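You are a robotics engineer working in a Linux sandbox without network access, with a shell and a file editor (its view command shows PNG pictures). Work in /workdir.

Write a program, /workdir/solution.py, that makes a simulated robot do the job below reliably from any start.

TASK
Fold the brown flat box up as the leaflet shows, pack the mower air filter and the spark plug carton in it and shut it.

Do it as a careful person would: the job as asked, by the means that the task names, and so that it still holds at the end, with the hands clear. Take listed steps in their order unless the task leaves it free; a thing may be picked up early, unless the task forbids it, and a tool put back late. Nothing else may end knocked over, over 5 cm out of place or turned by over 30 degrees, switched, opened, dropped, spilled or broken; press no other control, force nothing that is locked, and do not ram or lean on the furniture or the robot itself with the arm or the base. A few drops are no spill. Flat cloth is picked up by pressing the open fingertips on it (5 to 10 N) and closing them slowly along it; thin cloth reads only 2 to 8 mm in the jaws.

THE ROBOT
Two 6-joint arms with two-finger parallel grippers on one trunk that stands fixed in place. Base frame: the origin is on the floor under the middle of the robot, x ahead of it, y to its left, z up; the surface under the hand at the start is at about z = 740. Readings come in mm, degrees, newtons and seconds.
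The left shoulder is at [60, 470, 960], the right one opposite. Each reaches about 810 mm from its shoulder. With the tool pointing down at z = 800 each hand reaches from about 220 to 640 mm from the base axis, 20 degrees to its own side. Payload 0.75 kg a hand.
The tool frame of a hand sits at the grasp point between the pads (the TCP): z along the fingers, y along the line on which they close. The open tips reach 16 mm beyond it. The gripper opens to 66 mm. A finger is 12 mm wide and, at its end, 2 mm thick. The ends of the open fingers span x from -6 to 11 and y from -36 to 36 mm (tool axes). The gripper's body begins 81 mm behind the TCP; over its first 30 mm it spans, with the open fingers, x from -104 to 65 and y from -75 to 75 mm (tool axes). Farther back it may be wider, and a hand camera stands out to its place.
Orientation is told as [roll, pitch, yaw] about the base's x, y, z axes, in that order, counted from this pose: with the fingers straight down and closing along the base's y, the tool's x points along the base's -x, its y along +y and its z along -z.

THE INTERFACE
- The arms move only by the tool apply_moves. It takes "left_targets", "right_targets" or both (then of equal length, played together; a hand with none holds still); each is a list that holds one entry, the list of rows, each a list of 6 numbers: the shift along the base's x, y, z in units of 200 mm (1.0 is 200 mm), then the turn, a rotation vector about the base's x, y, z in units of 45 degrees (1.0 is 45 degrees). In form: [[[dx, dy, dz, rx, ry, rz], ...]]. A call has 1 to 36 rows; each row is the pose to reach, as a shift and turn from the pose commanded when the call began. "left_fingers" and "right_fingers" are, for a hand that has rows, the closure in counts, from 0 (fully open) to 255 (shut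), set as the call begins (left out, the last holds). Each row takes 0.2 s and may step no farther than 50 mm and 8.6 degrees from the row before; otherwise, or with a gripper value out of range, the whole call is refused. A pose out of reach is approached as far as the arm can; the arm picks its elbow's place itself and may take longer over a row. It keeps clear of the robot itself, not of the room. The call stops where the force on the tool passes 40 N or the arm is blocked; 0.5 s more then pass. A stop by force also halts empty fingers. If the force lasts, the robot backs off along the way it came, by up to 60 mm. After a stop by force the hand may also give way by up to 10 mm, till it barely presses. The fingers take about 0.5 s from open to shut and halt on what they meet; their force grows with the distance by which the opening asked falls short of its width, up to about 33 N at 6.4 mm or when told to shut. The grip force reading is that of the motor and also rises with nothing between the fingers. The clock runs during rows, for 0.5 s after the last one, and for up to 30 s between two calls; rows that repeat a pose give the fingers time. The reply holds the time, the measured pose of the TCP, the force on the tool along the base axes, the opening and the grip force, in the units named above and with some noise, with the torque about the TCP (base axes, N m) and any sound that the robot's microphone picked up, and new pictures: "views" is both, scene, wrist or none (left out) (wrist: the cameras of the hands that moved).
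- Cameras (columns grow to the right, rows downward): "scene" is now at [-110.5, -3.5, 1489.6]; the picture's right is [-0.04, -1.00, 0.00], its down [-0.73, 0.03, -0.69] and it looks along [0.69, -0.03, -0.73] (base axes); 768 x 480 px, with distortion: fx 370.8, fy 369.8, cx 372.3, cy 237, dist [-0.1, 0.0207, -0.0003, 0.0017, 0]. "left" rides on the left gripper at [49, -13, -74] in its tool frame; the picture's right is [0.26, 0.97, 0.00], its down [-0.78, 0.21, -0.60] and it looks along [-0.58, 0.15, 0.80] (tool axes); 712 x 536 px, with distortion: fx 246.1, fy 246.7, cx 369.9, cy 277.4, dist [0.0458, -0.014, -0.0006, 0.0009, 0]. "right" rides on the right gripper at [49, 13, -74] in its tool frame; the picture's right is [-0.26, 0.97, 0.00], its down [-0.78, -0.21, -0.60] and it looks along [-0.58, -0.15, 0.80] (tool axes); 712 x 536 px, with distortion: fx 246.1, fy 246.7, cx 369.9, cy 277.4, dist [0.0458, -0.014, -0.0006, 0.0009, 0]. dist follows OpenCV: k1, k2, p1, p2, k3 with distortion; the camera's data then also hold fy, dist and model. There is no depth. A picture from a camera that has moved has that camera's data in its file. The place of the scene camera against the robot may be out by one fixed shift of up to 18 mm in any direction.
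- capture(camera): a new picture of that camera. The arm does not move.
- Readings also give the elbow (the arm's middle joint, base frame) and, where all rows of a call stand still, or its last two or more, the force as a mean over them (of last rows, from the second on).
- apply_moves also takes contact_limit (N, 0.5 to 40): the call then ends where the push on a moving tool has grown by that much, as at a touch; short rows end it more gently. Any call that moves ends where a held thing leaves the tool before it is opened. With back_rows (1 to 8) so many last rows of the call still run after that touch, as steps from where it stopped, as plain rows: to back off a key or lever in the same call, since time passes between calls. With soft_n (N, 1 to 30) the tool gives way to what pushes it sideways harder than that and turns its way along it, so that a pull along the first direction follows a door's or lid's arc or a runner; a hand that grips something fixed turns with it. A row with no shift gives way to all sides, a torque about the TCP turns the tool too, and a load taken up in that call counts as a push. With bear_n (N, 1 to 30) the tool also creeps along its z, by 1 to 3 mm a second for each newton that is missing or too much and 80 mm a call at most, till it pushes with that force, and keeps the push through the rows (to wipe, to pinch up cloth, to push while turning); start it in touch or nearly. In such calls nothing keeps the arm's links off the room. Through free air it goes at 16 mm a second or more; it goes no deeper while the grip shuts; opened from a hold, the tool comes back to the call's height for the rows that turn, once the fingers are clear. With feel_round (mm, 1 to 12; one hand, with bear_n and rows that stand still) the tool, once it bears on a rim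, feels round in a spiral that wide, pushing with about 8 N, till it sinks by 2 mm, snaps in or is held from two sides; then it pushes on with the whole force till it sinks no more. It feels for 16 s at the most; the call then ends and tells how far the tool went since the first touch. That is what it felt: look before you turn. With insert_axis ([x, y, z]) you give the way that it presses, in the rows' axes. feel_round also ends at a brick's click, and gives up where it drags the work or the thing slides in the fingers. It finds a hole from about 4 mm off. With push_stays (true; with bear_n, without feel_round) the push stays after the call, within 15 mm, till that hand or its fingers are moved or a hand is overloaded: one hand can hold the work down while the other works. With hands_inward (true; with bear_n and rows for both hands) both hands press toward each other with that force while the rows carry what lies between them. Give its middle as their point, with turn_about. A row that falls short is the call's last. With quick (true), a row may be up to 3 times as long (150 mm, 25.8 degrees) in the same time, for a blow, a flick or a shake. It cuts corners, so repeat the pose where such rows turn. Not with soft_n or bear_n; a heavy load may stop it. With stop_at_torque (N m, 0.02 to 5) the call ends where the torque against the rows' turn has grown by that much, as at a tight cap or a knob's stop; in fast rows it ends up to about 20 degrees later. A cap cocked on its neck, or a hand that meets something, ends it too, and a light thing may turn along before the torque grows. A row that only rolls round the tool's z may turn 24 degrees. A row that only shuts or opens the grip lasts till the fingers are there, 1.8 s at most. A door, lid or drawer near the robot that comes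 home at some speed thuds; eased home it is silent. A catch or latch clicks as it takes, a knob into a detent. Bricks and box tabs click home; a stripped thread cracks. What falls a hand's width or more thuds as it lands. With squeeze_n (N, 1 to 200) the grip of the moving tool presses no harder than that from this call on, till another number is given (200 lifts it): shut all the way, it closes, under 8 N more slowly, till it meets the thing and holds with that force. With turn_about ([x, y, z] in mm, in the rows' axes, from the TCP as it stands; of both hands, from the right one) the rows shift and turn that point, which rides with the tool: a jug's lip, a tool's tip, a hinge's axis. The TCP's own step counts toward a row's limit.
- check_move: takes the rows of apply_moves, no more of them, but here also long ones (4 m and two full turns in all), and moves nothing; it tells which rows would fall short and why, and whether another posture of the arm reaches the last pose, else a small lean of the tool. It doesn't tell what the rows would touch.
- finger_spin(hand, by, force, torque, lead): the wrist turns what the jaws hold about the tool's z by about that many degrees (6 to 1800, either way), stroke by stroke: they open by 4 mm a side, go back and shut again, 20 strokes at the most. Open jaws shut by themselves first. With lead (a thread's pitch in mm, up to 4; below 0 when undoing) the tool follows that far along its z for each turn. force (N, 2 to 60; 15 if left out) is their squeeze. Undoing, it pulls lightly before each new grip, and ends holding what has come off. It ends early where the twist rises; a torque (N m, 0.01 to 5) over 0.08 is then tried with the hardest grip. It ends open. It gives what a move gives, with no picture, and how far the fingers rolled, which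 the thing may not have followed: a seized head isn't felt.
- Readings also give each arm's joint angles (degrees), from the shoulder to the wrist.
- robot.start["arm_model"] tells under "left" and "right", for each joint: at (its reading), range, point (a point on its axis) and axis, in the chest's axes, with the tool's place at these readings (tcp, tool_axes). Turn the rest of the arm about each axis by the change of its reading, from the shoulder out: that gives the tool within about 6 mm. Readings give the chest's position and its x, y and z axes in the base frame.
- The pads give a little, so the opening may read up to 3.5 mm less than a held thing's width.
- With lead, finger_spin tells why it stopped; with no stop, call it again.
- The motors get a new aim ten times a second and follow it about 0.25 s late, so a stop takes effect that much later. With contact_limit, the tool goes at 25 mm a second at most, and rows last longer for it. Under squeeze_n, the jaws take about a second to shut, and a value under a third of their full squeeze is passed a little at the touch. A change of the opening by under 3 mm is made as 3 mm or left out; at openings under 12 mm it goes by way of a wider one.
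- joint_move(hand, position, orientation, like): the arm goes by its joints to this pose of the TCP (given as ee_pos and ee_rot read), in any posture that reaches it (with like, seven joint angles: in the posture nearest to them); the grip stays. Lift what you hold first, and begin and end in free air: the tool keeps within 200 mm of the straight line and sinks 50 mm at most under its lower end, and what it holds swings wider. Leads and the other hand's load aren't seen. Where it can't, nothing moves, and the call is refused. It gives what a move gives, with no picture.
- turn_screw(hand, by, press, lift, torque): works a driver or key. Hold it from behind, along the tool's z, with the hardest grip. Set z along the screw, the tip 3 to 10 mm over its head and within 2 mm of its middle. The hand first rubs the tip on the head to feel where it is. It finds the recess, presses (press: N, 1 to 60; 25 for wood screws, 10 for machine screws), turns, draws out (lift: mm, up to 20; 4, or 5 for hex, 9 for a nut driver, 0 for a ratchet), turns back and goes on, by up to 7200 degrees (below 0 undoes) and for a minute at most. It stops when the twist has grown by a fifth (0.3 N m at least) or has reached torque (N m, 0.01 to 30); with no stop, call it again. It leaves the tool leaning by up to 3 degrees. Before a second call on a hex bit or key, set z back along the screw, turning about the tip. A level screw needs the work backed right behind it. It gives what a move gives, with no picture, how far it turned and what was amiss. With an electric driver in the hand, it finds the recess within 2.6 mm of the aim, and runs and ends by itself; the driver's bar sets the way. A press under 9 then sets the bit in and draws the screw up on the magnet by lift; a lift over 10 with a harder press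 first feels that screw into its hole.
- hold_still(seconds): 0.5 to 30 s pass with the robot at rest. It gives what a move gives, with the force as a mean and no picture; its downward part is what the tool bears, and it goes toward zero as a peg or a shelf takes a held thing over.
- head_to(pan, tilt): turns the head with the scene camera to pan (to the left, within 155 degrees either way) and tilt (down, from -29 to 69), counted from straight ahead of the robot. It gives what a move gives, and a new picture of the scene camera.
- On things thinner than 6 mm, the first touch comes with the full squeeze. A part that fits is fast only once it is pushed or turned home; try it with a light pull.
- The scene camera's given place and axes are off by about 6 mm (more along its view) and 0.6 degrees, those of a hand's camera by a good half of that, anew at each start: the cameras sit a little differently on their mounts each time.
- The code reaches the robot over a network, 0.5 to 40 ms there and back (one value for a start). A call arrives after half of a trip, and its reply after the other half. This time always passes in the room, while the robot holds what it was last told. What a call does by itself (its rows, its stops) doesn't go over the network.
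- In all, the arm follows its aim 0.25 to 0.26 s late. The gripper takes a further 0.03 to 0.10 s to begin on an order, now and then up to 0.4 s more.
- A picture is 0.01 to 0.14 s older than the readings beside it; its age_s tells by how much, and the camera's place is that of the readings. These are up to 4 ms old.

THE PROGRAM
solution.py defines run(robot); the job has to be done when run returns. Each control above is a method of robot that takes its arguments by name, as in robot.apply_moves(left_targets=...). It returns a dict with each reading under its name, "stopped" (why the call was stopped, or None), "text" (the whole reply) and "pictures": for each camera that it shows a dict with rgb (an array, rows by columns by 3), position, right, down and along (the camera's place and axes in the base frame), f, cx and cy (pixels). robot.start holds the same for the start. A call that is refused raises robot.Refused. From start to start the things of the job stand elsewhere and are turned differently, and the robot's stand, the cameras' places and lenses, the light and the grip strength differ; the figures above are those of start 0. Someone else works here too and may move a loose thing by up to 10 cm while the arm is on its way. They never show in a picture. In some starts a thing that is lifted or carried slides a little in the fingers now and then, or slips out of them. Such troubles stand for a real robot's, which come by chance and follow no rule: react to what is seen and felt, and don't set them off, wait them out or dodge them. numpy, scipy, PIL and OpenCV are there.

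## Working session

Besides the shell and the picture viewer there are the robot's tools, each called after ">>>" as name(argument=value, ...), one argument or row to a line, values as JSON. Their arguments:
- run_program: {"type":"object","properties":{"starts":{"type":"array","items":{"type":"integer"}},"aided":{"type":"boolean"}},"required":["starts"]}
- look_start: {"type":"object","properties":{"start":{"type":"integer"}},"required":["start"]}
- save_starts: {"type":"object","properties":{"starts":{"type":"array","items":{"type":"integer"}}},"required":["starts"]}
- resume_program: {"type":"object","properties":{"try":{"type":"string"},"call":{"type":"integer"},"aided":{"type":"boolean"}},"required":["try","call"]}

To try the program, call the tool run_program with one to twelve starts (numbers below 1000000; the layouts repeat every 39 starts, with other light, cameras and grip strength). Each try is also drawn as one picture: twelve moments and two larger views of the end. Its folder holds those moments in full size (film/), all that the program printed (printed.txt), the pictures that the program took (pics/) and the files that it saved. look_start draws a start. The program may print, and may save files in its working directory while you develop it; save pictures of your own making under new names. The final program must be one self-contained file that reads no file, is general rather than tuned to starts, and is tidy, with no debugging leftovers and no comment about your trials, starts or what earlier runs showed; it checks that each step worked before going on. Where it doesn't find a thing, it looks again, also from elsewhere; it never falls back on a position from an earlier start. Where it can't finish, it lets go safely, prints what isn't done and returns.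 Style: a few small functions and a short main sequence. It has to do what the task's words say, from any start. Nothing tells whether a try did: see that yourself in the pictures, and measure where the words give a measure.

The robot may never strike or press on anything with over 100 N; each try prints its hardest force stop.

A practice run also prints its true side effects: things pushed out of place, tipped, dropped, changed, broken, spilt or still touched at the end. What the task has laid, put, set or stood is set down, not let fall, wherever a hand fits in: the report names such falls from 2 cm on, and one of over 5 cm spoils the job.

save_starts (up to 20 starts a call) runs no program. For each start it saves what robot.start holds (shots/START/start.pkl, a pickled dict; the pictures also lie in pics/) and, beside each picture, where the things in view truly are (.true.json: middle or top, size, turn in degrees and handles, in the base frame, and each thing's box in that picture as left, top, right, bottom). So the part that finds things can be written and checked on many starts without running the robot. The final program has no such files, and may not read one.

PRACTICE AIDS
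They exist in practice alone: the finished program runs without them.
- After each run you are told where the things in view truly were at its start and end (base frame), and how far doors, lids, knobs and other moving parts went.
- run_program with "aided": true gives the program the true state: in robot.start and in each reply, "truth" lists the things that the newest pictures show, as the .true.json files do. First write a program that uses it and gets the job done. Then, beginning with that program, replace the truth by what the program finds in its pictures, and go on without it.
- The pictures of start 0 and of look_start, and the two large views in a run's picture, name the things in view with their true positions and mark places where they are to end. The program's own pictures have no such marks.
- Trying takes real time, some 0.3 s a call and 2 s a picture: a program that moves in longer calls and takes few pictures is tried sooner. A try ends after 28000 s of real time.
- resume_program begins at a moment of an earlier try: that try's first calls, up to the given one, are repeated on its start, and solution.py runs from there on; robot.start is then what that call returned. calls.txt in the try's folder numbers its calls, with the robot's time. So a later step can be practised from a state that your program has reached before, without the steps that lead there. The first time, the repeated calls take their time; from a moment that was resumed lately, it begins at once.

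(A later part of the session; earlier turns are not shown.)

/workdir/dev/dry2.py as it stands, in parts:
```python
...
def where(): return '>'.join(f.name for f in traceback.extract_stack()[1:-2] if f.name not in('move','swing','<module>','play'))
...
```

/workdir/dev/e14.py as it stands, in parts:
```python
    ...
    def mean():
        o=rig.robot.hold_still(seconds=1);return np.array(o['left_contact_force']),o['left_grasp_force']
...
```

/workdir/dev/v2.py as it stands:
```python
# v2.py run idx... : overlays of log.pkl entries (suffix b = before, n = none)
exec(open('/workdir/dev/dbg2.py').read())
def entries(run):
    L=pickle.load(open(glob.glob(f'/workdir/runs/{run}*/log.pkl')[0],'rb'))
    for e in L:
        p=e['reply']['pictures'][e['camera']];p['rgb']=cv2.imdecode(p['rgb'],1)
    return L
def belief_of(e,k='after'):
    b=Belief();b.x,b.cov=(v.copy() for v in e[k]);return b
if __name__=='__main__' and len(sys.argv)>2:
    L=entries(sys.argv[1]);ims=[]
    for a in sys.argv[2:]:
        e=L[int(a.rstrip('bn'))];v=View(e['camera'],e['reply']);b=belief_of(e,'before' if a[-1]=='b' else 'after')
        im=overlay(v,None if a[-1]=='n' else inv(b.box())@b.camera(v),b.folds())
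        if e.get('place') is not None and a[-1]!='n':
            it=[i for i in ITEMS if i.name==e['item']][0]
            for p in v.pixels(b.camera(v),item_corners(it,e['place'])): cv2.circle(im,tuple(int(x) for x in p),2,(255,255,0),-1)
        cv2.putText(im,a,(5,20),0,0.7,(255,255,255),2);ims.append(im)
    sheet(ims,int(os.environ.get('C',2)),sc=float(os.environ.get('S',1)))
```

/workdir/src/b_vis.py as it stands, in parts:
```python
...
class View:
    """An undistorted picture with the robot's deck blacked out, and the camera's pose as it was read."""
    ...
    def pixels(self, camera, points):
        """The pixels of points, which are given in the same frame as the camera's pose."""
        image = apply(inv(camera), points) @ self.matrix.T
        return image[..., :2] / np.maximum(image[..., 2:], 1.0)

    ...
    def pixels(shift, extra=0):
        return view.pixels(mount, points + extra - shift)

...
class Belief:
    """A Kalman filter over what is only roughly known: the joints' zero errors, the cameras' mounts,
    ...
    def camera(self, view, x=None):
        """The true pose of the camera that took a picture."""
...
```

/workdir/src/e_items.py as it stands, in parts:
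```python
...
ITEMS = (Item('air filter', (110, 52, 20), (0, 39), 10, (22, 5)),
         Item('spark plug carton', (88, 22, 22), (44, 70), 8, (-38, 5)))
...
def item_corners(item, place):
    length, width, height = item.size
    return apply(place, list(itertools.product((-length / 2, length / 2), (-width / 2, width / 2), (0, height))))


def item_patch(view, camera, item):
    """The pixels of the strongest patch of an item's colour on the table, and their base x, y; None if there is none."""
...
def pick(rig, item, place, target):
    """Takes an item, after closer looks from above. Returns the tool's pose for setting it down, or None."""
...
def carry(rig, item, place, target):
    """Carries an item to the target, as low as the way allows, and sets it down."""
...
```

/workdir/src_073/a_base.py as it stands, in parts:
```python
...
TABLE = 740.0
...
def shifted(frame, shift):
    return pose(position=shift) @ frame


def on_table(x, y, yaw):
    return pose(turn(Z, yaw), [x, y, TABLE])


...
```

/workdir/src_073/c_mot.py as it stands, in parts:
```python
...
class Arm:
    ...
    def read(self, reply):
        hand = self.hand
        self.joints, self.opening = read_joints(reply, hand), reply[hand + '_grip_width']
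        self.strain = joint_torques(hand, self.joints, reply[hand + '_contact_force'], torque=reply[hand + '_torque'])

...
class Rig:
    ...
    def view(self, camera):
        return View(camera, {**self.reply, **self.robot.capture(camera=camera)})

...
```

View /workdir/tmp/v.png

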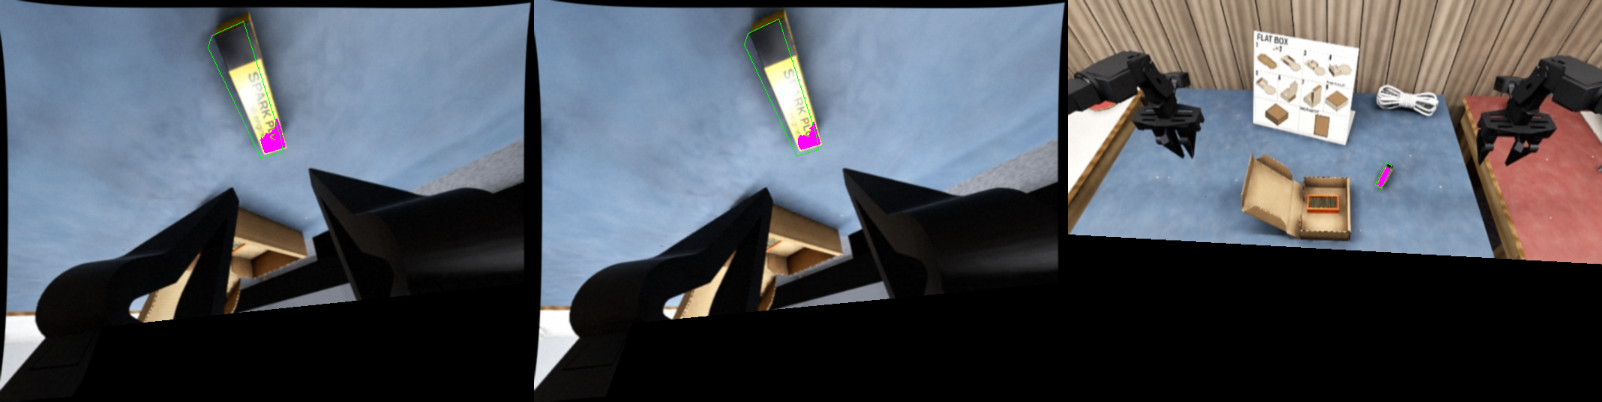

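```bash
cd /workdir; wc -l src/*.py; cat src/e_items.py
```

```text
  231 src/a_base.py
  326 src/b_vis.py
  244 src/c_mot.py
   80 src/d_cal.py
  188 src/e_items.py
  242 src/f_fold.py
  137 src/g_front.py
  136 src/h_lid.py
   30 src/i_main.py
 1614 total


# ---------------------------------------------------------------- the filter and the carton

Item = namedtuple('Item', 'name size hues squeeze slot')
ITEMS = (Item('air filter', (110, 52, 20), (0, 39), 10, (22, 5)),
         Item('spark plug carton', (88, 22, 22), (44, 70), 8, (-38, 5)))
WAITING_PLACES = [on_table(x, -335, 90) for x in (485, 375, 295)]


def item_corners(item, place):
    length, width, height = item.size
    return apply(place, list(itertools.product((-length / 2, length / 2), (-width / 2, width / 2), (0, height))))


def item_patch(view, camera, item):
    """The pixels of the strongest patch of an item's colour on the table, and their base x, y; None if there is none."""
    hue, saturation, value = cv2.cvtColor(view.rgb, cv2.COLOR_RGB2HSV).transpose(2, 0, 1)
    stronger_than_card = ((saturation * value > np.interp(hue, [20, 26, 40, 47], [65, 120, 120, 95]))
                          & (saturation > np.interp(hue, [48, 54], [0.53, 0.44])))
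    pixels = np.argwhere((hue >= item.hues[0]) & (hue <= item.hues[1]) & stronger_than_card)[:, ::-1]
    places = view.places(camera, pixels, TABLE + 15)
    near = ((places > [180, -440]) & (places < [750, 340])).all(1)
    if near.sum() < 15:
        return None
    pixels, places = pixels[near], places[near]
    cells, plan = ((places - [180, -440]) / 3).astype(int).T, np.zeros((191, 261), np.uint8)
    plan[tuple(cells)] = 1
    labels = cv2.connectedComponents(cv2.dilate(plan, np.ones((7, 7), np.uint8)))[1][tuple(cells)]
    chosen = labels == np.bincount(labels, saturation[pixels[:, 1], pixels[:, 0]] ** 6).argmax()
    return pixels[chosen], places[chosen]


def fit_item(view, camera, item):
    """The pose at which an item's silhouette covers its colour and none of the table; None if it is not seen."""
    patch = item_patch(view, camera, item)
    if patch is None:
        return None
    coloured = cv2.fillConvexPoly(np.zeros(view.rgb.shape[:2], np.uint8), cv2.convexHull(patch[0].astype(np.int32)), 1)
    size = np.ptp(patch[0], axis=0).max()
    step, rim = max(1, size // 70), np.ones((size // 2 + 9,) * 2, np.uint8)
    rows, columns = np.array(np.nonzero(cv2.dilate(coloured, rim)[::step, ::step])) * step
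    rgb = view.rgb[rows, columns]
    blue = np.clip(warmth(rgb) / np.median([*warmth(rgb)[is_table(rgb)], -0.1]), 0, 1)  # glare is paler than the table
    evidence = np.where(coloured[rows, columns], 1.0, -0.05 * is_card(rgb) - is_table(rgb) * blue ** 3)

    def cover(place):
        corners = view.pixels(camera, item_corners(item, on_table(*place)))
        hull = cv2.convexHull(corners.astype(np.float32))[:, 0]
        outward = unit((np.roll(hull, -1, 0) - hull)[:, ::-1] * [1, -1])
        beyond = (np.c_[columns, rows] @ outward.T - (hull * outward).sum(1)).max(1)
        return np.clip(0.5 - beyond / (2 * step), 0, 1) @ evidence * step ** 2, cv2.contourArea(hull)

    middle, _, angle = cv2.minAreaRect(patch[1].astype(np.float32))
    fits = [minimize(lambda x: -cover(x)[0], start, method='Nelder-Mead',
                     options=dict(initial_simplex=start + np.eye(4, 3, -1) * 8, xatol=0.2, fatol=1))
            for start in np.array([[*middle, angle + extra] for extra in (0, 45, 90, 135)])]
    place = min(fits, key=lambda fit: fit.fun).x
    score, area = cover(place)
    return on_table(*place) if score > 0.15 * area else None


def see_item(rig, camera, item):
    view = rig.view(camera)
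    return fit_item(view, rig.belief.camera(view), item)


def find_item(rig, item):
    """An item's pose from the scene camera, or else from the right hand's camera at several places."""
    rig.park(*SIDE)
    for spot in (None, (300, -300, 30), (300, -120, 30), (400, -250, 0), (470, -120, 0)):
        if spot:
            rig.swing('right', pose(turn(Y, spot[2]) @ TOOL_DOWN, [*spot[:2], TABLE + 220]), fingers=66)
        place = see_item(rig, 'right' if spot else 'scene', item)
        if place is not None:
            return place
    raise Trouble(f'the {item.name} is not found')


def item_grips(rig, place, target):
    """The ways to take an item across its middle and set it down at the target, the easiest first.
    Each is a pair of tool poses; the hand leans along the item where that lengthens its reach."""
    grips = []
    for lean, end, flip in itertools.product((20, 10, 30), (1, -1), (1, -1)):
        grip = placed(tool_frame([sind(lean), 0, -cosd(lean)], flip * Y), PAD, [3, 0, 6])
        pair = place @ pose(turn(Z, 90 - 90 * end)) @ grip, target @ grip
        if rig.right.reaches(*pair, *(shifted(tool, Z * 90) for tool in pair)):
            rolls = [rig.right.reading(tool)[5] for tool in pair]
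            grips.append((abs(lean - 20) * 8 + np.abs(rolls).max() + np.ptp(rolls), pair))
    return [pair for _, pair in sorted(grips, key=lambda grip: grip[0])]


def drag_into_reach(rig, item, place):
    """Presses the shut fingers lightly on an item that lies too far off, or too near the trunk, to be gripped,
    and drags it."""
    top = apply(place, Z * item.size[2])

    def on_top(point):
        away = (point - shoulder('right')) * [1, 1, 0]
        lean = np.clip((np.linalg.norm(away) - 530) / 3.2, 15, 50)
        frame = tool_frame(unit(away) * sind(lean) - Z * cosd(lean), np.cross(Z, away))
        return placed(frame if top[0] > 330 else pose(turn(Y, 30) @ TOOL_DOWN), PAD, point)

    way = np.array([400, -230, top[2]]) - top
    rig.bear('right', on_top(top), PAD, 7, 0)
    rig.move('right', on_top(top + way * 130 / max(np.linalg.norm(way), 130)), speed=10, press=7)
    rig.lift_off('right', 90)


def pick(rig, item, place, target):
    """Takes an item, after closer looks from above. Returns the tool's pose for setting it down, or None."""
    for _ in range(3):
        grips = item_grips(rig, place, target)
        if not grips:
            return drag_into_reach(rig, item, place)
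        below = [pair for pair in grips if np.less(gap(rig.right.goal(), shifted(pair[0], Z * 90)), (25, 20)).all()]
        if below:
            break
        rig.swing('right', shifted(grips[0][0], Z * 90), fingers=min(item.size[1] + 22, 66))
        place = see_item(rig, 'right', item)
        if place is None:
            return None
    else:
        return None
    take, put = below[0]
    rig.move('right', shifted(take, Z * 28), settle=1.5)
    again = see_item(rig, 'right', item)
    unmoved = again is not None and (np.abs(apply(inv(place), again[:3, 3])[:2]) < [25, 6]).all()
    if unmoved and rig.move('right', take, speed=5, settle=2.0, contact_limit=20):
        rig.move('right', take, fingers=0, squeeze_n=item.squeeze, free=False)
        rig.wait(1)
        rig.right.carrying = abs(rig.right.opening - item.size[1] + 1) < 5
    return put if rig.right.carrying else None


def carry(rig, item, place, target):
    """Carries an item to the target, as low as the way allows, and sets it down."""
    arm, put = rig.right, pick(rig, item, place, target)
    if put is not None:
        start, box = arm.goal(), rig.belief.box()
        into_box = gap(box, target)[0] < 90
        way = [shifted(tool, Z * (64 if into_box else 34)) for tool in (start, put)]
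        if into_box and apply(inv(box), start[:3, 3])[1] < -175:
            way[:1] = [shifted(start, Z * 34), *(shifted(put, Z * height - box[:3, 1] * 190) for height in (34, 64))]
        if rig.move('right', way[0], speed=12, free=False) and rig.swing('right', *way[1:], speed=18, settle=2.0):
            rig.move('right', put, speed=10, free=False)
            rig.move('right', put, press=2)
    arm.carrying = False
    rig.move('right', arm.goal(), fingers=min(item.size[1] + 16, 66), free=False)
    rig.move('right', raised(arm.goal()), speed=18, free=False)


def bring(rig, item, choose_target, arrived):
    """Carries an item until it is seen to have arrived."""
    for attempt in itertools.count():
        place = find_item(rig, item)
        if arrived(item_corners(item, place)):
            return
        if attempt == 8:
            raise Trouble(f'the {item.name} cannot be moved')
        carry(rig, item, place, choose_target())


def clear_space(rig):
    """Moves the things that lie where the box is to be folded to the side."""
    def aside(corners):
        return (corners[:, 1] < np.interp(corners[:, 0], [425, 440, 500, 560], [-265, -150, -90, -20])).all()

    for item, other in zip(ITEMS, ITEMS[::-1]):
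        def free_place():
            taken = item_corners(other, find_item(rig, other))[:, :2]
            return max(WAITING_PLACES, key=lambda place: min(95, *np.linalg.norm(taken - place[:2, 3], axis=1)))

        bring(rig, item, free_place, aside)


def pack(rig):
    """Lays both things in the tray, side by side and clear of where the flap and the wings go in."""
    def packed(corners):
        watch(rig)
        return (np.abs(apply(inv(rig.belief.box()), corners)[:, :2] - [0, 7]) < [78, 69]).all()

    for item in ITEMS * 2:
        def slot():
            fetch_box(rig)
            return rig.belief.box() @ pose(turn(Z, 90), [*item.slot, CARD])

        bring(rig, item, slot, packed)
```

```bash
cd /workdir; cat tmp/i1.py; cat dev/t4.py; cat dev/m.sh; ls; ls tries | tail -30
```

```text
import sys,pickle,glob,cv2,numpy as np
sys.path.insert(0,'/workdir')
exec(''.join(open(f).read() for f in sorted(glob.glob('/workdir/src/*.py'))))
tiles=[]
for a in sys.argv[1:]:
    run,i=a.split(':');e=pickle.load(open(glob.glob(f'/workdir/runs/{run}*/log.pkl')[0],'rb'))[int(i)]
    r=e['reply'];p=r['pictures'][e['camera']];p['rgb']=cv2.imdecode(p['rgb'],1)
    v=View(e['camera'],r);b=Belief();b.x,b.cov=e['after'];cam=b.camera(v);item=[t for t in ITEMS if t.name==e['item']][0]
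    im=v.rgb.clip(0,255).astype(np.uint8).copy();pa=item_patch(v,cam,item);f=fit_item(v,cam,item)
    print(a,None if pa is None else (len(pa[0]),pa[1].mean(0).round(),np.ptp(pa[1],axis=0).round()),None if f is None else f[:2,3].round(1))
    if pa is not None: im[pa[0][:,1],pa[0][:,0]]=(255,0,255)
    T=[t for t in r['truth'] if t['name'].endswith(item.name)]
    if T: cv2.polylines(im,[cv2.convexHull(v.pixels(cam,item_corners(item,on_table(*T[0]['centre'][:2],T[0]['yaw']))).astype(np.int32))],True,(0,255,0))
    tiles.append(cv2.resize(im[...,::-1],(534,402)))
while len(tiles)%3: tiles.append(np.zeros_like(tiles[0]))
cv2.imwrite('/workdir/tmp/v.png',np.vstack([np.hstack(tiles[i:i+3]) for i in range(0,len(tiles),3)]))
# t4.py runs... : replays item fits offline
exec(open('/workdir/dev/v2.py').read().split("if __name__")[0])
errs=[]
for r in sys.argv[1:]:
  for d in sorted(glob.glob(f'/workdir/runs/{r}*/log.pkl')):
    name=d.split('/')[3];L=pickle.load(open(d,'rb'));n=0
    for i,e in enumerate(L):
        if 'item' not in e: continue
        n+=1
        if n>int(os.environ.get('N',22)): break
        p=e['reply']['pictures'][e['camera']];p['rgb']=cv2.imdecode(p['rgb'],1)
        v=View(e['camera'],e['reply']);b=belief_of(e);it=[k for k in ITEMS if k.name==e['item']][0]
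        t=[t for t in e['reply'].get('truth') or [] if t['name'].endswith(it.name)]
        if not t: continue
        T=on_table(*t[0]['centre'][:2],t[0]['yaw'])
        def err(P):
            if P is None: return None
            D=inv(T)@P;return np.r_[D[:2,3],(np.degrees(np.arctan2(D[1,0],D[0,0]))+90)%180-90]
        new,old=err(fit_item(v,b.camera(v),it)),err(e['place'])
        if new is not None and old is not None: errs.append([np.abs(old),np.abs(new)])
        if new is None or old is None or np.abs(new-old).max()>3 or np.abs(new).max()>10: print(name,i,e['camera'],it.name,old,new)
print(len(errs),np.mean(errs,0))
#!/bin/bash
# m.sh final | m.sh 'body of main(rig)'
cd /workdir
if [ "$1" = final ]; then cat src/*.py > solution.py; else (cat src/*.py dev/wrap.py; echo "def main(rig):"; echo "$1" | sed 's/^/    /') > solution.py; fi
python3 -c "compile(open('/workdir/solution.py').read(),'s','exec')"
dev
pics
runs
shots
solution.py
src
src_055
src_057
src_061
src_064
src_065
src_067
src_072
src_073
start0
tmpls: cannot access 'tries': No such file or directory
```

```bash
cd /workdir; cat > tmp/i2.py <<'E'
import sys,pickle,glob,cv2,numpy as np
sys.path.insert(0,'/workdir')
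exec(''.join(open(f).read() for f in sorted(glob.glob('/workdir/src/*.py'))))
L=pickle.load(open(glob.glob('/workdir/runs/074_start177*/log.pkl')[0],'rb'))
for i,e in enumerate(L):
    if 'item' in e: print(i,e['camera'],e['item'],None if e['place'] is None else e['place'][:2,3].round())
e=L[104]
r=e['reply'];p=r['pictures'][e['camera']];p['rgb']=cv2.imdecode(p['rgb'],1)
v=View(e['camera'],r);b=Belief();b.x,b.cov=e['after'];cam=b.camera(v);item=ITEMS[1]
T=[t for t in r['truth'] if t['name'].endswith(item.name)]
px=v.pixels(cam,item_corners(item,on_table(*T[0]['centre'][:2],T[0]['yaw'])))
print(px)
x0,y0=(px.min(0)-50).astype(int);x1,y1=(px.max(0)+50).astype(int)
im=v.rgb.clip(0,255).astype(np.uint8)
print(v.rgb.max(),v.rgb.dtype)
c=cv2.resize(im[max(y0,0):y1,max(x0,0):x1],None,fx=4,fy=4,interpolation=cv2.INTER_NEAREST)
cv2.imwrite('tmp/v.png',c[...,::-1])
hsv=cv2.cvtColor(v.rgb,cv2.COLOR_RGB2HSV)
m=px.mean(0).astype(int)
for d in range(-50,51,5): print(d,v.rgb[m[1]+d,m[0]].round(),hsv[m[1]+d,m[0]].round(2), v.rgb[m[1],m[0]+d].round(),hsv[m[1],m[0]+d].round(2))
E
python3 tmp/i2.py; sed -n 1,110p src/b_vis.py
```

```text
0 scene air filter [356. -99.]
1 scene spark plug carton [ 501. -182.]
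2 right air filter [357. -98.]
3 right air filter [357. -98.]
4 scene air filter [ 482. -336.]
5 scene spark plug carton [ 501. -182.]
94 scene air filter [ 481. -335.]
98 right air filter [ 482. -336.]
99 right air filter [ 482. -336.]
100 scene air filter [388.  47.]
102 scene spark plug carton [ 500. -181.]
104 right spark plug carton None
105 scene spark plug carton [ 500. -181.]
107 right spark plug carton None
108 scene spark plug carton [ 500. -181.]
110 right spark plug carton None
111 scene spark plug carton [ 500. -182.]
113 right spark plug carton None
114 scene spark plug carton [ 499. -181.]
116 right spark plug carton None
117 scene spark plug carton [ 499. -182.]
119 right spark plug carton None
120 scene spark plug carton [ 500. -182.]
122 right spark plug carton None
123 scene spark plug carton [ 500. -181.]
125 right spark plug carton None
126 scene spark plug carton [ 499. -181.]
[[282.37334726  47.81411647]
 [277.73700824  63.24123042]
 [324.37324934  28.75007993]
 [324.58354275  42.47289681]
 [346.89012006 192.61967338]
 [348.56543063 211.85269739]
 [374.13336938 183.82402382]
 [377.7667717  202.85898884]]
254.99998 float32
-50 [78. 80. 86.] [2.2376e+02 1.0000e-01 8.6260e+01] [114. 132. 155.] [213.4    0.27 155.22]
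-45 [73. 75. 81.] [2.238e+02 9.000e-02 8.088e+01] [109. 124. 147.] [216.     0.26 146.81]
-40 [81. 80. 79.] [1.644e+01 3.000e-02 8.137e+01] [102. 115. 135.] [216.51   0.25 135.44]
-35 [249. 233. 128.] [ 52.01   0.48 248.55] [ 97. 108. 128.] [218.09   0.24 127.96]
-30 [255. 243. 137.] [ 54.02   0.46 254.66] [ 90. 102. 118.] [213.44   0.23 117.53]
-25 [253. 245. 160.] [ 54.97   0.37 252.54] [ 84.  95. 111.] [214.58   0.24 110.84]
-20 [189. 186. 155.] [5.455e+01 1.800e-01 1.889e+02] [76. 85. 98.] [216.63   0.22  97.89]
-15 [230. 231. 203.] [6.0870e+01 1.2000e-01 2.3061e+02] [240. 239. 202.] [5.8940e+01 1.6000e-01 2.4015e+02]
-10 [255. 254. 232.] [5.8420e+01 9.0000e-02 2.5477e+02] [255. 255. 248.] [6.0040e+01 3.0000e-02 2.5499e+02]
-5 [254. 254. 246.] [5.8020e+01 3.0000e-02 2.5387e+02] [255. 254. 253.] [3.8560e+01 1.0000e-02 2.5484e+02]
0 [255. 255. 255.] [238.87   0.   254.73] [255. 255. 255.] [238.87   0.   254.73]
5 [255. 254. 254.] [342.25   0.   254.62] [255. 255. 252.] [5.9930e+01 1.0000e-02 2.5478e+02]
10 [254. 254. 254.] [ 89.48   0.   254.18] [253. 253. 244.] [5.8010e+01 4.0000e-02 2.5335e+02]
15 [254. 255. 254.] [114.75   0.   254.99] [240. 239. 221.] [5.6160e+01 8.0000e-02 2.4021e+02]
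20 [255. 254. 253.] [4.0480e+01 1.0000e-02 2.5471e+02] [254. 254. 198.] [5.9690e+01 2.2000e-01 2.5445e+02]
25 [252. 253. 244.] [6.0800e+01 3.0000e-02 2.5258e+02] [255. 252. 172.] [ 58.38   0.32 254.7 ]
30 [255. 254. 230.] [5.8270e+01 1.0000e-01 2.5462e+02] [99. 99. 82.] [59.38  0.17 98.73]
35 [240. 241. 202.] [6.0560e+01 1.6000e-01 2.4083e+02] [ 80.  92. 106.] [213.27   0.24 105.86]
40 [139. 145. 130.] [8.5920e+01 1.0000e-01 1.4473e+02] [ 93. 105. 121.] [213.24   0.23 121.01]
45 [102. 115. 130.] [2.1191e+02 2.1000e-01 1.2979e+02] [107. 120. 139.] [215.09   0.23 138.97]
50 [105. 121. 141.] [213.77   0.25 140.73] [113. 126. 146.] [215.8    0.23 146.24]


# ---------------------------------------------------------------- seeing the box

DECK = (168.0, 900.0)  # x and z of the front edge of the robot's own deck


class View:
    """An undistorted picture with the robot's deck blacked out, and the camera's pose as it was read."""

    def __init__(self, camera, reply):
        picture = reply['pictures'][camera]
        self.name, self.reply = camera, reply
        self.matrix = np.array([[picture['f'], 0, picture['cx']],
                                [0, picture.get('fy', picture['f']), picture['cy']], [0, 0, 1]])
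        rgb, dist = np.ascontiguousarray(picture['rgb']), np.array(picture.get('dist', np.zeros(5)), float)
        self.rgb = cv2.GaussianBlur(cv2.undistort(rgb, self.matrix, dist).astype(np.float32), (0, 0), 0.7)
        axes = np.array([picture['right'], picture['down'], picture['along']], float).T
        self.pose = pose(Rotation.from_matrix(axes).as_matrix(), picture['position'])
        if self.pose[2, 3] > DECK[1]:
            everywhere = np.dstack(np.indices(rgb.shape[:2])[::-1])
            self.rgb[self.places(self.pose, everywhere, DECK[1])[..., 0] < DECK[0]] = 0

    def pixels(self, camera, points):
        """The pixels of points, which are given in the same frame as the camera's pose."""
        image = apply(inv(camera), points) @ self.matrix.T
        return image[..., :2] / np.maximum(image[..., 2:], 1.0)

    def places(self, camera, pixels, height):
        """The base x, y at which the rays through pixels come down to a height."""
        rays = np.insert(pixels, 2, 1, -1) @ inv(self.matrix).T @ camera[:3, :3].T
        return camera[:2, 3] + rays[..., :2] * (height - camera[2, 3]) / np.minimum(rays[..., 2:], -1e-3)

    def colours(self, pixels):
        pixels = pixels.astype(np.float32)
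        return cv2.remap(self.rgb, pixels[..., 0], pixels[..., 1], cv2.INTER_LINEAR)

    def profiles(self, pixels, normals, offsets):
        """The colours along short lines across edges."""
        lines = pixels[:, None] + normals[:, None] * np.asarray(offsets, float)[:, None]
        return self.colours(lines) if len(lines) else np.zeros((0, len(offsets), 3))

    def plan(self, camera, height, cell):
        """The picture as a plan of a level plane over the table, and the base x, y of each of its cells."""
        grid = np.stack(np.meshgrid(np.arange(60, 800, cell), np.arange(-520, 700, cell), indexing='ij'), -1)
        return self.colours(self.pixels(camera, np.dstack([grid, np.full(grid.shape[:2], height)]))), grid


def warmth(rgb):
    """Above zero on brown card, below zero on the blue table."""
    return (rgb[..., 0] - rgb[..., 2]) / (rgb.sum(-1) + 30)


def is_card(rgb):
    return rgb[..., 0] - rgb[..., 2] > np.clip(0.06 * rgb.sum(-1), 15, 32)


def is_table(rgb):
    return (warmth(rgb) < -0.02) & (rgb.sum(-1) > 110)


def inside(outline, points):
    """Which points lie inside a polygon."""
    a, b = outline, np.roll(outline, -1, 0)
    x, y = points[:, :1], points[:, 1:2]
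    crossing = (a[:, 1] > y) != (b[:, 1] > y)
    cut = a[:, 0] + (y - a[:, 1]) * (b[:, 0] - a[:, 0]) / (b[:, 1] - a[:, 1] + 1e-12)
    return (crossing & (x < cut)).sum(1) % 2 == 1


def first_hits(frames, eye, points):
    """For the rays from the eye through the points: the first panel met (-1: none) and how far past the point."""
    nearest, panel = np.full(len(points), np.inf), np.full(len(points), -1)
    lengths = np.linalg.norm(points - eye, axis=1)
    for index, (name, (_, _, _, outline)) in enumerate(PANELS.items()):
        back = inv(frames[name])
        origin = apply(back, eye)
        rays = apply(back, points) - origin
        for level in (0.0, CARD):
            share = (level - origin[2]) / (rays[:, 2] + 1e-12)
            past = (share - 1) * lengths
            hit = (share > 0) & (past < nearest) & inside(outline, origin[:2] + rays[:, :2] * share[:, None])
            nearest[hit], panel[hit] = past[hit], index
    return panel, nearest


def edge_samples(spacing=5.0):
    """Points along all panels' edges in the flat box: panel index, point, outward normal."""
    owners, points, normals = [], [], []
    for index, (_, _, _, outline) in enumerate(PANELS.values()):
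        for a, b in zip(outline, np.roll(outline, -1, 0)):
            count = int(np.linalg.norm(b - a) / spacing)
            along = unit(b - a)
            for share in (np.arange(count) + 0.5) / max(count, 1):
                owners.append(index)
                points.append([*(a + (b - a) * share), CARD / 2])
                normals.append([along[1], -along[0], 0])
    return np.array(owners), np.array(points), np.array(normals)


EDGE_OWNER, EDGE_POINT, EDGE_NORMAL = edge_samples()
Edges = namedtuple('Edges', 'owners flat pixels normals outer')


def folded(owners, flat, folds):
    """Where points of the flat box's panels lie when it is folded."""
    frames = panel_frames(folds)
    stack = np.array([frames[name] for name in PANELS])[owners]
    return np.einsum('nij,nj->ni', stack[:, :3, :3], flat) + stack[:, :3, 3]
```

View /workdir/tmp/v.png

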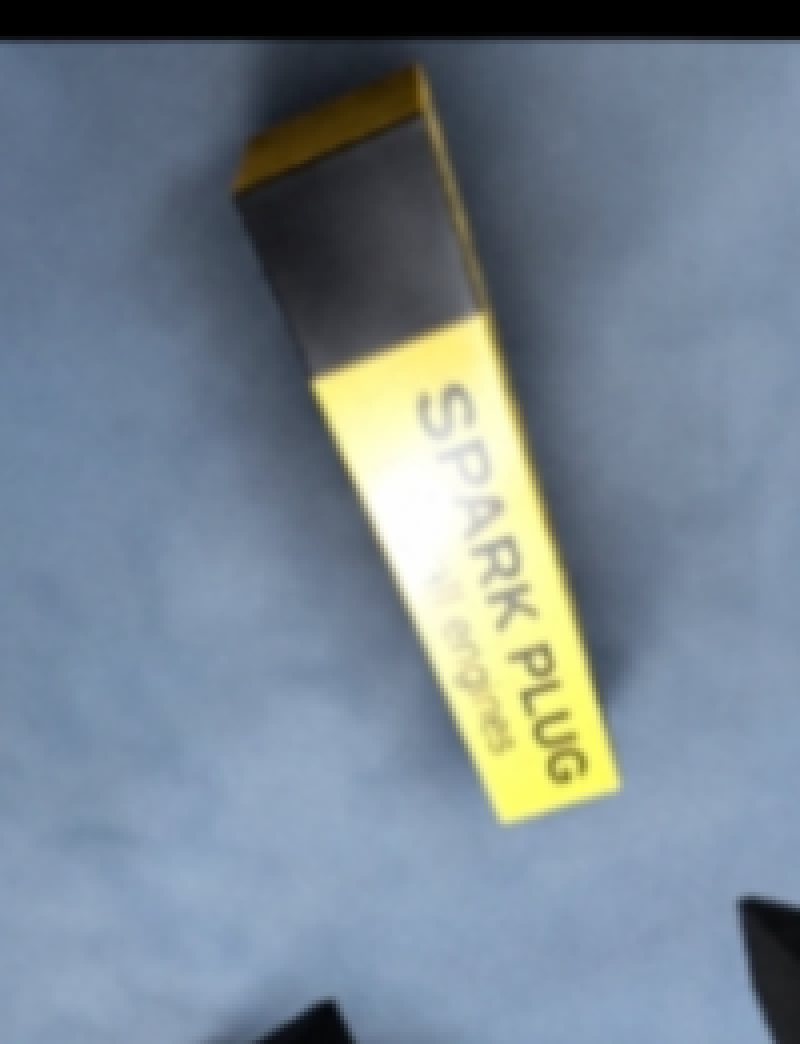

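```bash
cd /workdir; cp -r src src_074; python3 - <<'E'
p='src/e_items.py';s=open(p).read()
old=s[s.index("def item_patch"):s.index("def fit_item")]
new='''def item_patch(view, camera, item):
    """The pixels of the strongest patch of an item's colour on the table, and their base x, y; None if there is none.
    A patch goes on across glare."""
    hue, saturation, value = cv2.cvtColor(view.rgb, cv2.COLOR_RGB2HSV).transpose(2, 0, 1)
    in_hue = (hue >= item.hues[0]) & (hue <= item.hues[1])
    stronger_than_card = ((saturation * value > np.interp(hue, [20, 26, 40, 47], [65, 120, 120, 95]))
                          & (saturation > np.interp(hue, [48, 54], [0.53, 0.44])))
    glare = (value > 248) & (saturation < 0.44) & (in_hue | (saturation < 0.03))
    pixels = np.argwhere(in_hue & stronger_than_card | glare)[:, ::-1]
    places = view.places(camera, pixels, TABLE + 15)
    near = ((places > [180, -440]) & (places < [750, 340])).all(1)
    pixels, places = pixels[near], places[near]
    strength = np.where(glare, 0, saturation ** 6)[pixels[:, 1], pixels[:, 0]]
    if np.count_nonzero(strength) < 15:
        return None
    cells, plan = ((places - [180, -440]) / 3).astype(int).T, np.zeros((191, 261), np.uint8)
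    plan[tuple(cells)] = 1
    labels = cv2.connectedComponents(cv2.dilate(plan, np.ones((7, 7), np.uint8)))[1][tuple(cells)]
    chosen = (labels == np.bincount(labels, strength).argmax()) & (strength > 0)
    return pixels[chosen], places[chosen]


'''
s=s.replace(old,new)
s=s.replace('''def pick(rig, item, place, target):
    """Takes an item, after closer looks from above. Returns the tool's pose for setting it down, or None."""''','''def pick(rig, item, place, target, choice):
    """Takes an item by the chosen one of its grips, after closer looks from above.
    Returns the tool's pose for setting it down, or None."""''')
s=s.replace("shifted(grips[0][0], Z * 90), fingers","shifted(grips[choice % len(grips)][0], Z * 90), fingers")
s=s.replace("def carry(rig, item, place, target):","def carry(rig, item, place, target, choice):")
s=s.replace("pick(rig, item, place, target)\n    if put","pick(rig, item, place, target, choice)\n    if put")
s=s.replace("carry(rig, item, place, choose_target())","carry(rig, item, place, choose_target(), attempt // 2)")
s=s.replace('''    """Carries an item until it is seen to have arrived."""''','''    """Carries an item until it is seen to have arrived; every second attempt changes the grip, and so the view."""''')
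open(p,'w').write(s)
E
python3 tmp/i1.py 074_start177:104 074_start177:107 074_start177:102; time N=14 python3 dev/t4.py 074
```

```text
074_start177:104 (964, array([ 481., -173.]), array([71., 50.])) [ 503.2 -185. ]
074_start177:107 (632, array([ 474., -170.]), array([65., 53.])) [ 503.7 -185.3]
074_start177:102 (206, array([ 495., -179.]), array([80., 53.])) [ 499.6 -181.5]
074_start143 7 right spark plug carton [16.8  2.7  0.1] [16.8  2.7  0.1]
074_start143 12 right spark plug carton [17.4  3.8  0.3] [17.4  3.8  0.3]
074_start161 7 right spark plug carton [12.1 -2.3 -0. ] [12.1 -2.3 -0. ]
074_start177 104 right spark plug carton None [-4.   4.6 -1.6]
074_start177 107 right spark plug carton None [-4.5  4.7 -1.7]
074_start188 3 right spark plug carton [19.1  0.4 -0.9] [19.1  0.4 -0.9]
162 [[2.9 2.9 0.9]
 [2.9 2.9 0.9]]
real	0m41.514s
user	1m4.838s
sys	0m1.425s
```

View /workdir/tmp/v.png

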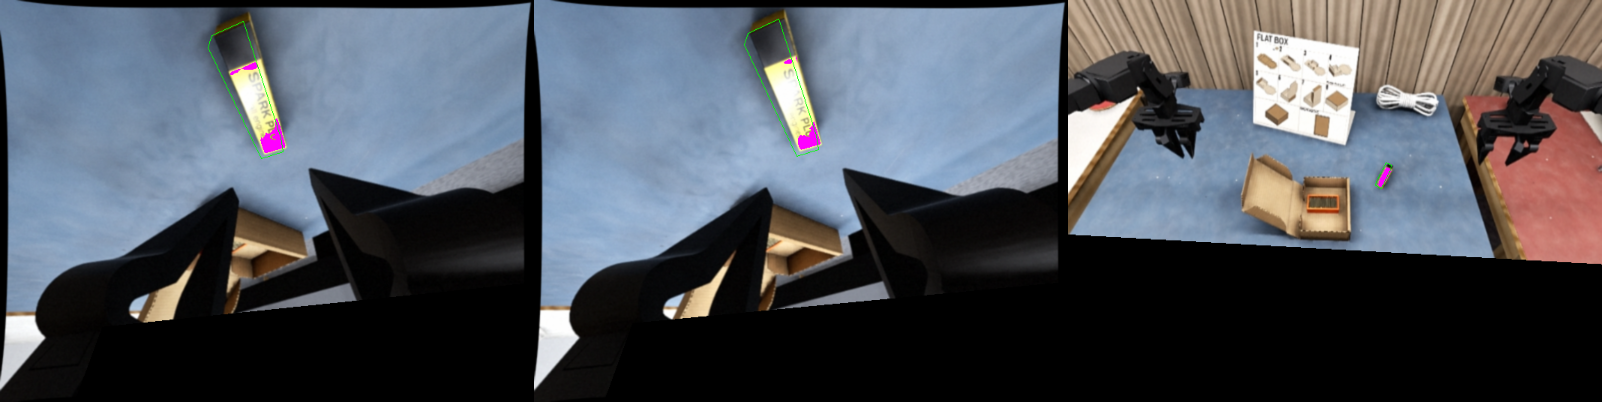

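```bash
cd /workdir; time N=22 python3 dev/t4.py 068 072 2>&1 | tail -20; dev/m.sh final; python3 -m pyflakes solution.py 2>&1 | head; cat src/i_main.py
```

```text
068_start100 103 scene spark plug carton [ 6.3 12.9  4.3] [ 6.3 12.9  4.3]
068_start100 105 scene spark plug carton [ 6.3 12.6  4. ] [ 6.3 12.6  4. ]
068_start101 7 right spark plug carton [18.9  2.5  1. ] [18.9  2.6  1.2]
068_start92 3 right air filter None None
068_start92 11 right spark plug carton [13.2 -0.8  0.6] [13.1 -0.8  0.6]
068_start92 121 scene spark plug carton [  6.8 -11.4   9.7] [  6.8 -11.4   9.7]
068_start94 1 scene spark plug carton [ 48.5 334.9  70.3] [ 3.6 -1.8 -2.9]
068_start94 3 scene spark plug carton [ 79.8 368.9  66.8] [ 3.7 -1.7 -2.6]
068_start98 95 scene spark plug carton [  4.  -11.6   2.1] [  4.  -11.9   4.2]
068_start98 97 scene spark plug carton [  4.1 -11.6   2.1] [  4.2 -11.6   2.2]
072_start104 4 right spark plug carton [19.7  3.   0.1] [19.7  3.   0.1]
072_start113 8 right spark plug carton [-14.2  -2.9  -2.2] [-14.2  -2.9  -2.2]
224 [[3.9 6.4 2. ]
 [3.3 3.3 1.4]]
python3.13: No module named pyflakes


# ---------------------------------------------------------------- the job

STEPS = (survey, clear_space, fold_sides, fold_ears, roll_front, crease_lid, raise_lid, pack, shut_lid)


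def let_go(rig):
    """Sets down what is carried, opens both hands and takes them clear."""
    for hand, arm in rig.arms.items():
        try:
            arm.restart()
            if arm.carrying:
                rig.move(hand, shifted(arm.goal(), Z * (TABLE + 9 - apply(arm.goal(), PAD)[2])), speed=8, contact_limit=8)
            rig.move(hand, arm.goal(), fingers=50, free=False)
            rig.move(hand, raised(arm.goal(), OVERVIEW), speed=14, free=False)
            rig.park(hand)
        except Exception as trouble:
            print(f'The {hand} hand may not be clear: {trouble}.')


def run(robot):
    rig = Rig(robot)
    for count, step in enumerate(STEPS):
        try:
            step(rig)
        except Exception as trouble:
            print(f'Stopped: {trouble}. Not done:', ', '.join(left.__name__.replace('_', ' ') for left in STEPS[count:]))
            return let_go(rig)
    print('The box is folded, packed and shut.')
real	0m56.266s
user	1m22.956s
sys	0m1.634s
```

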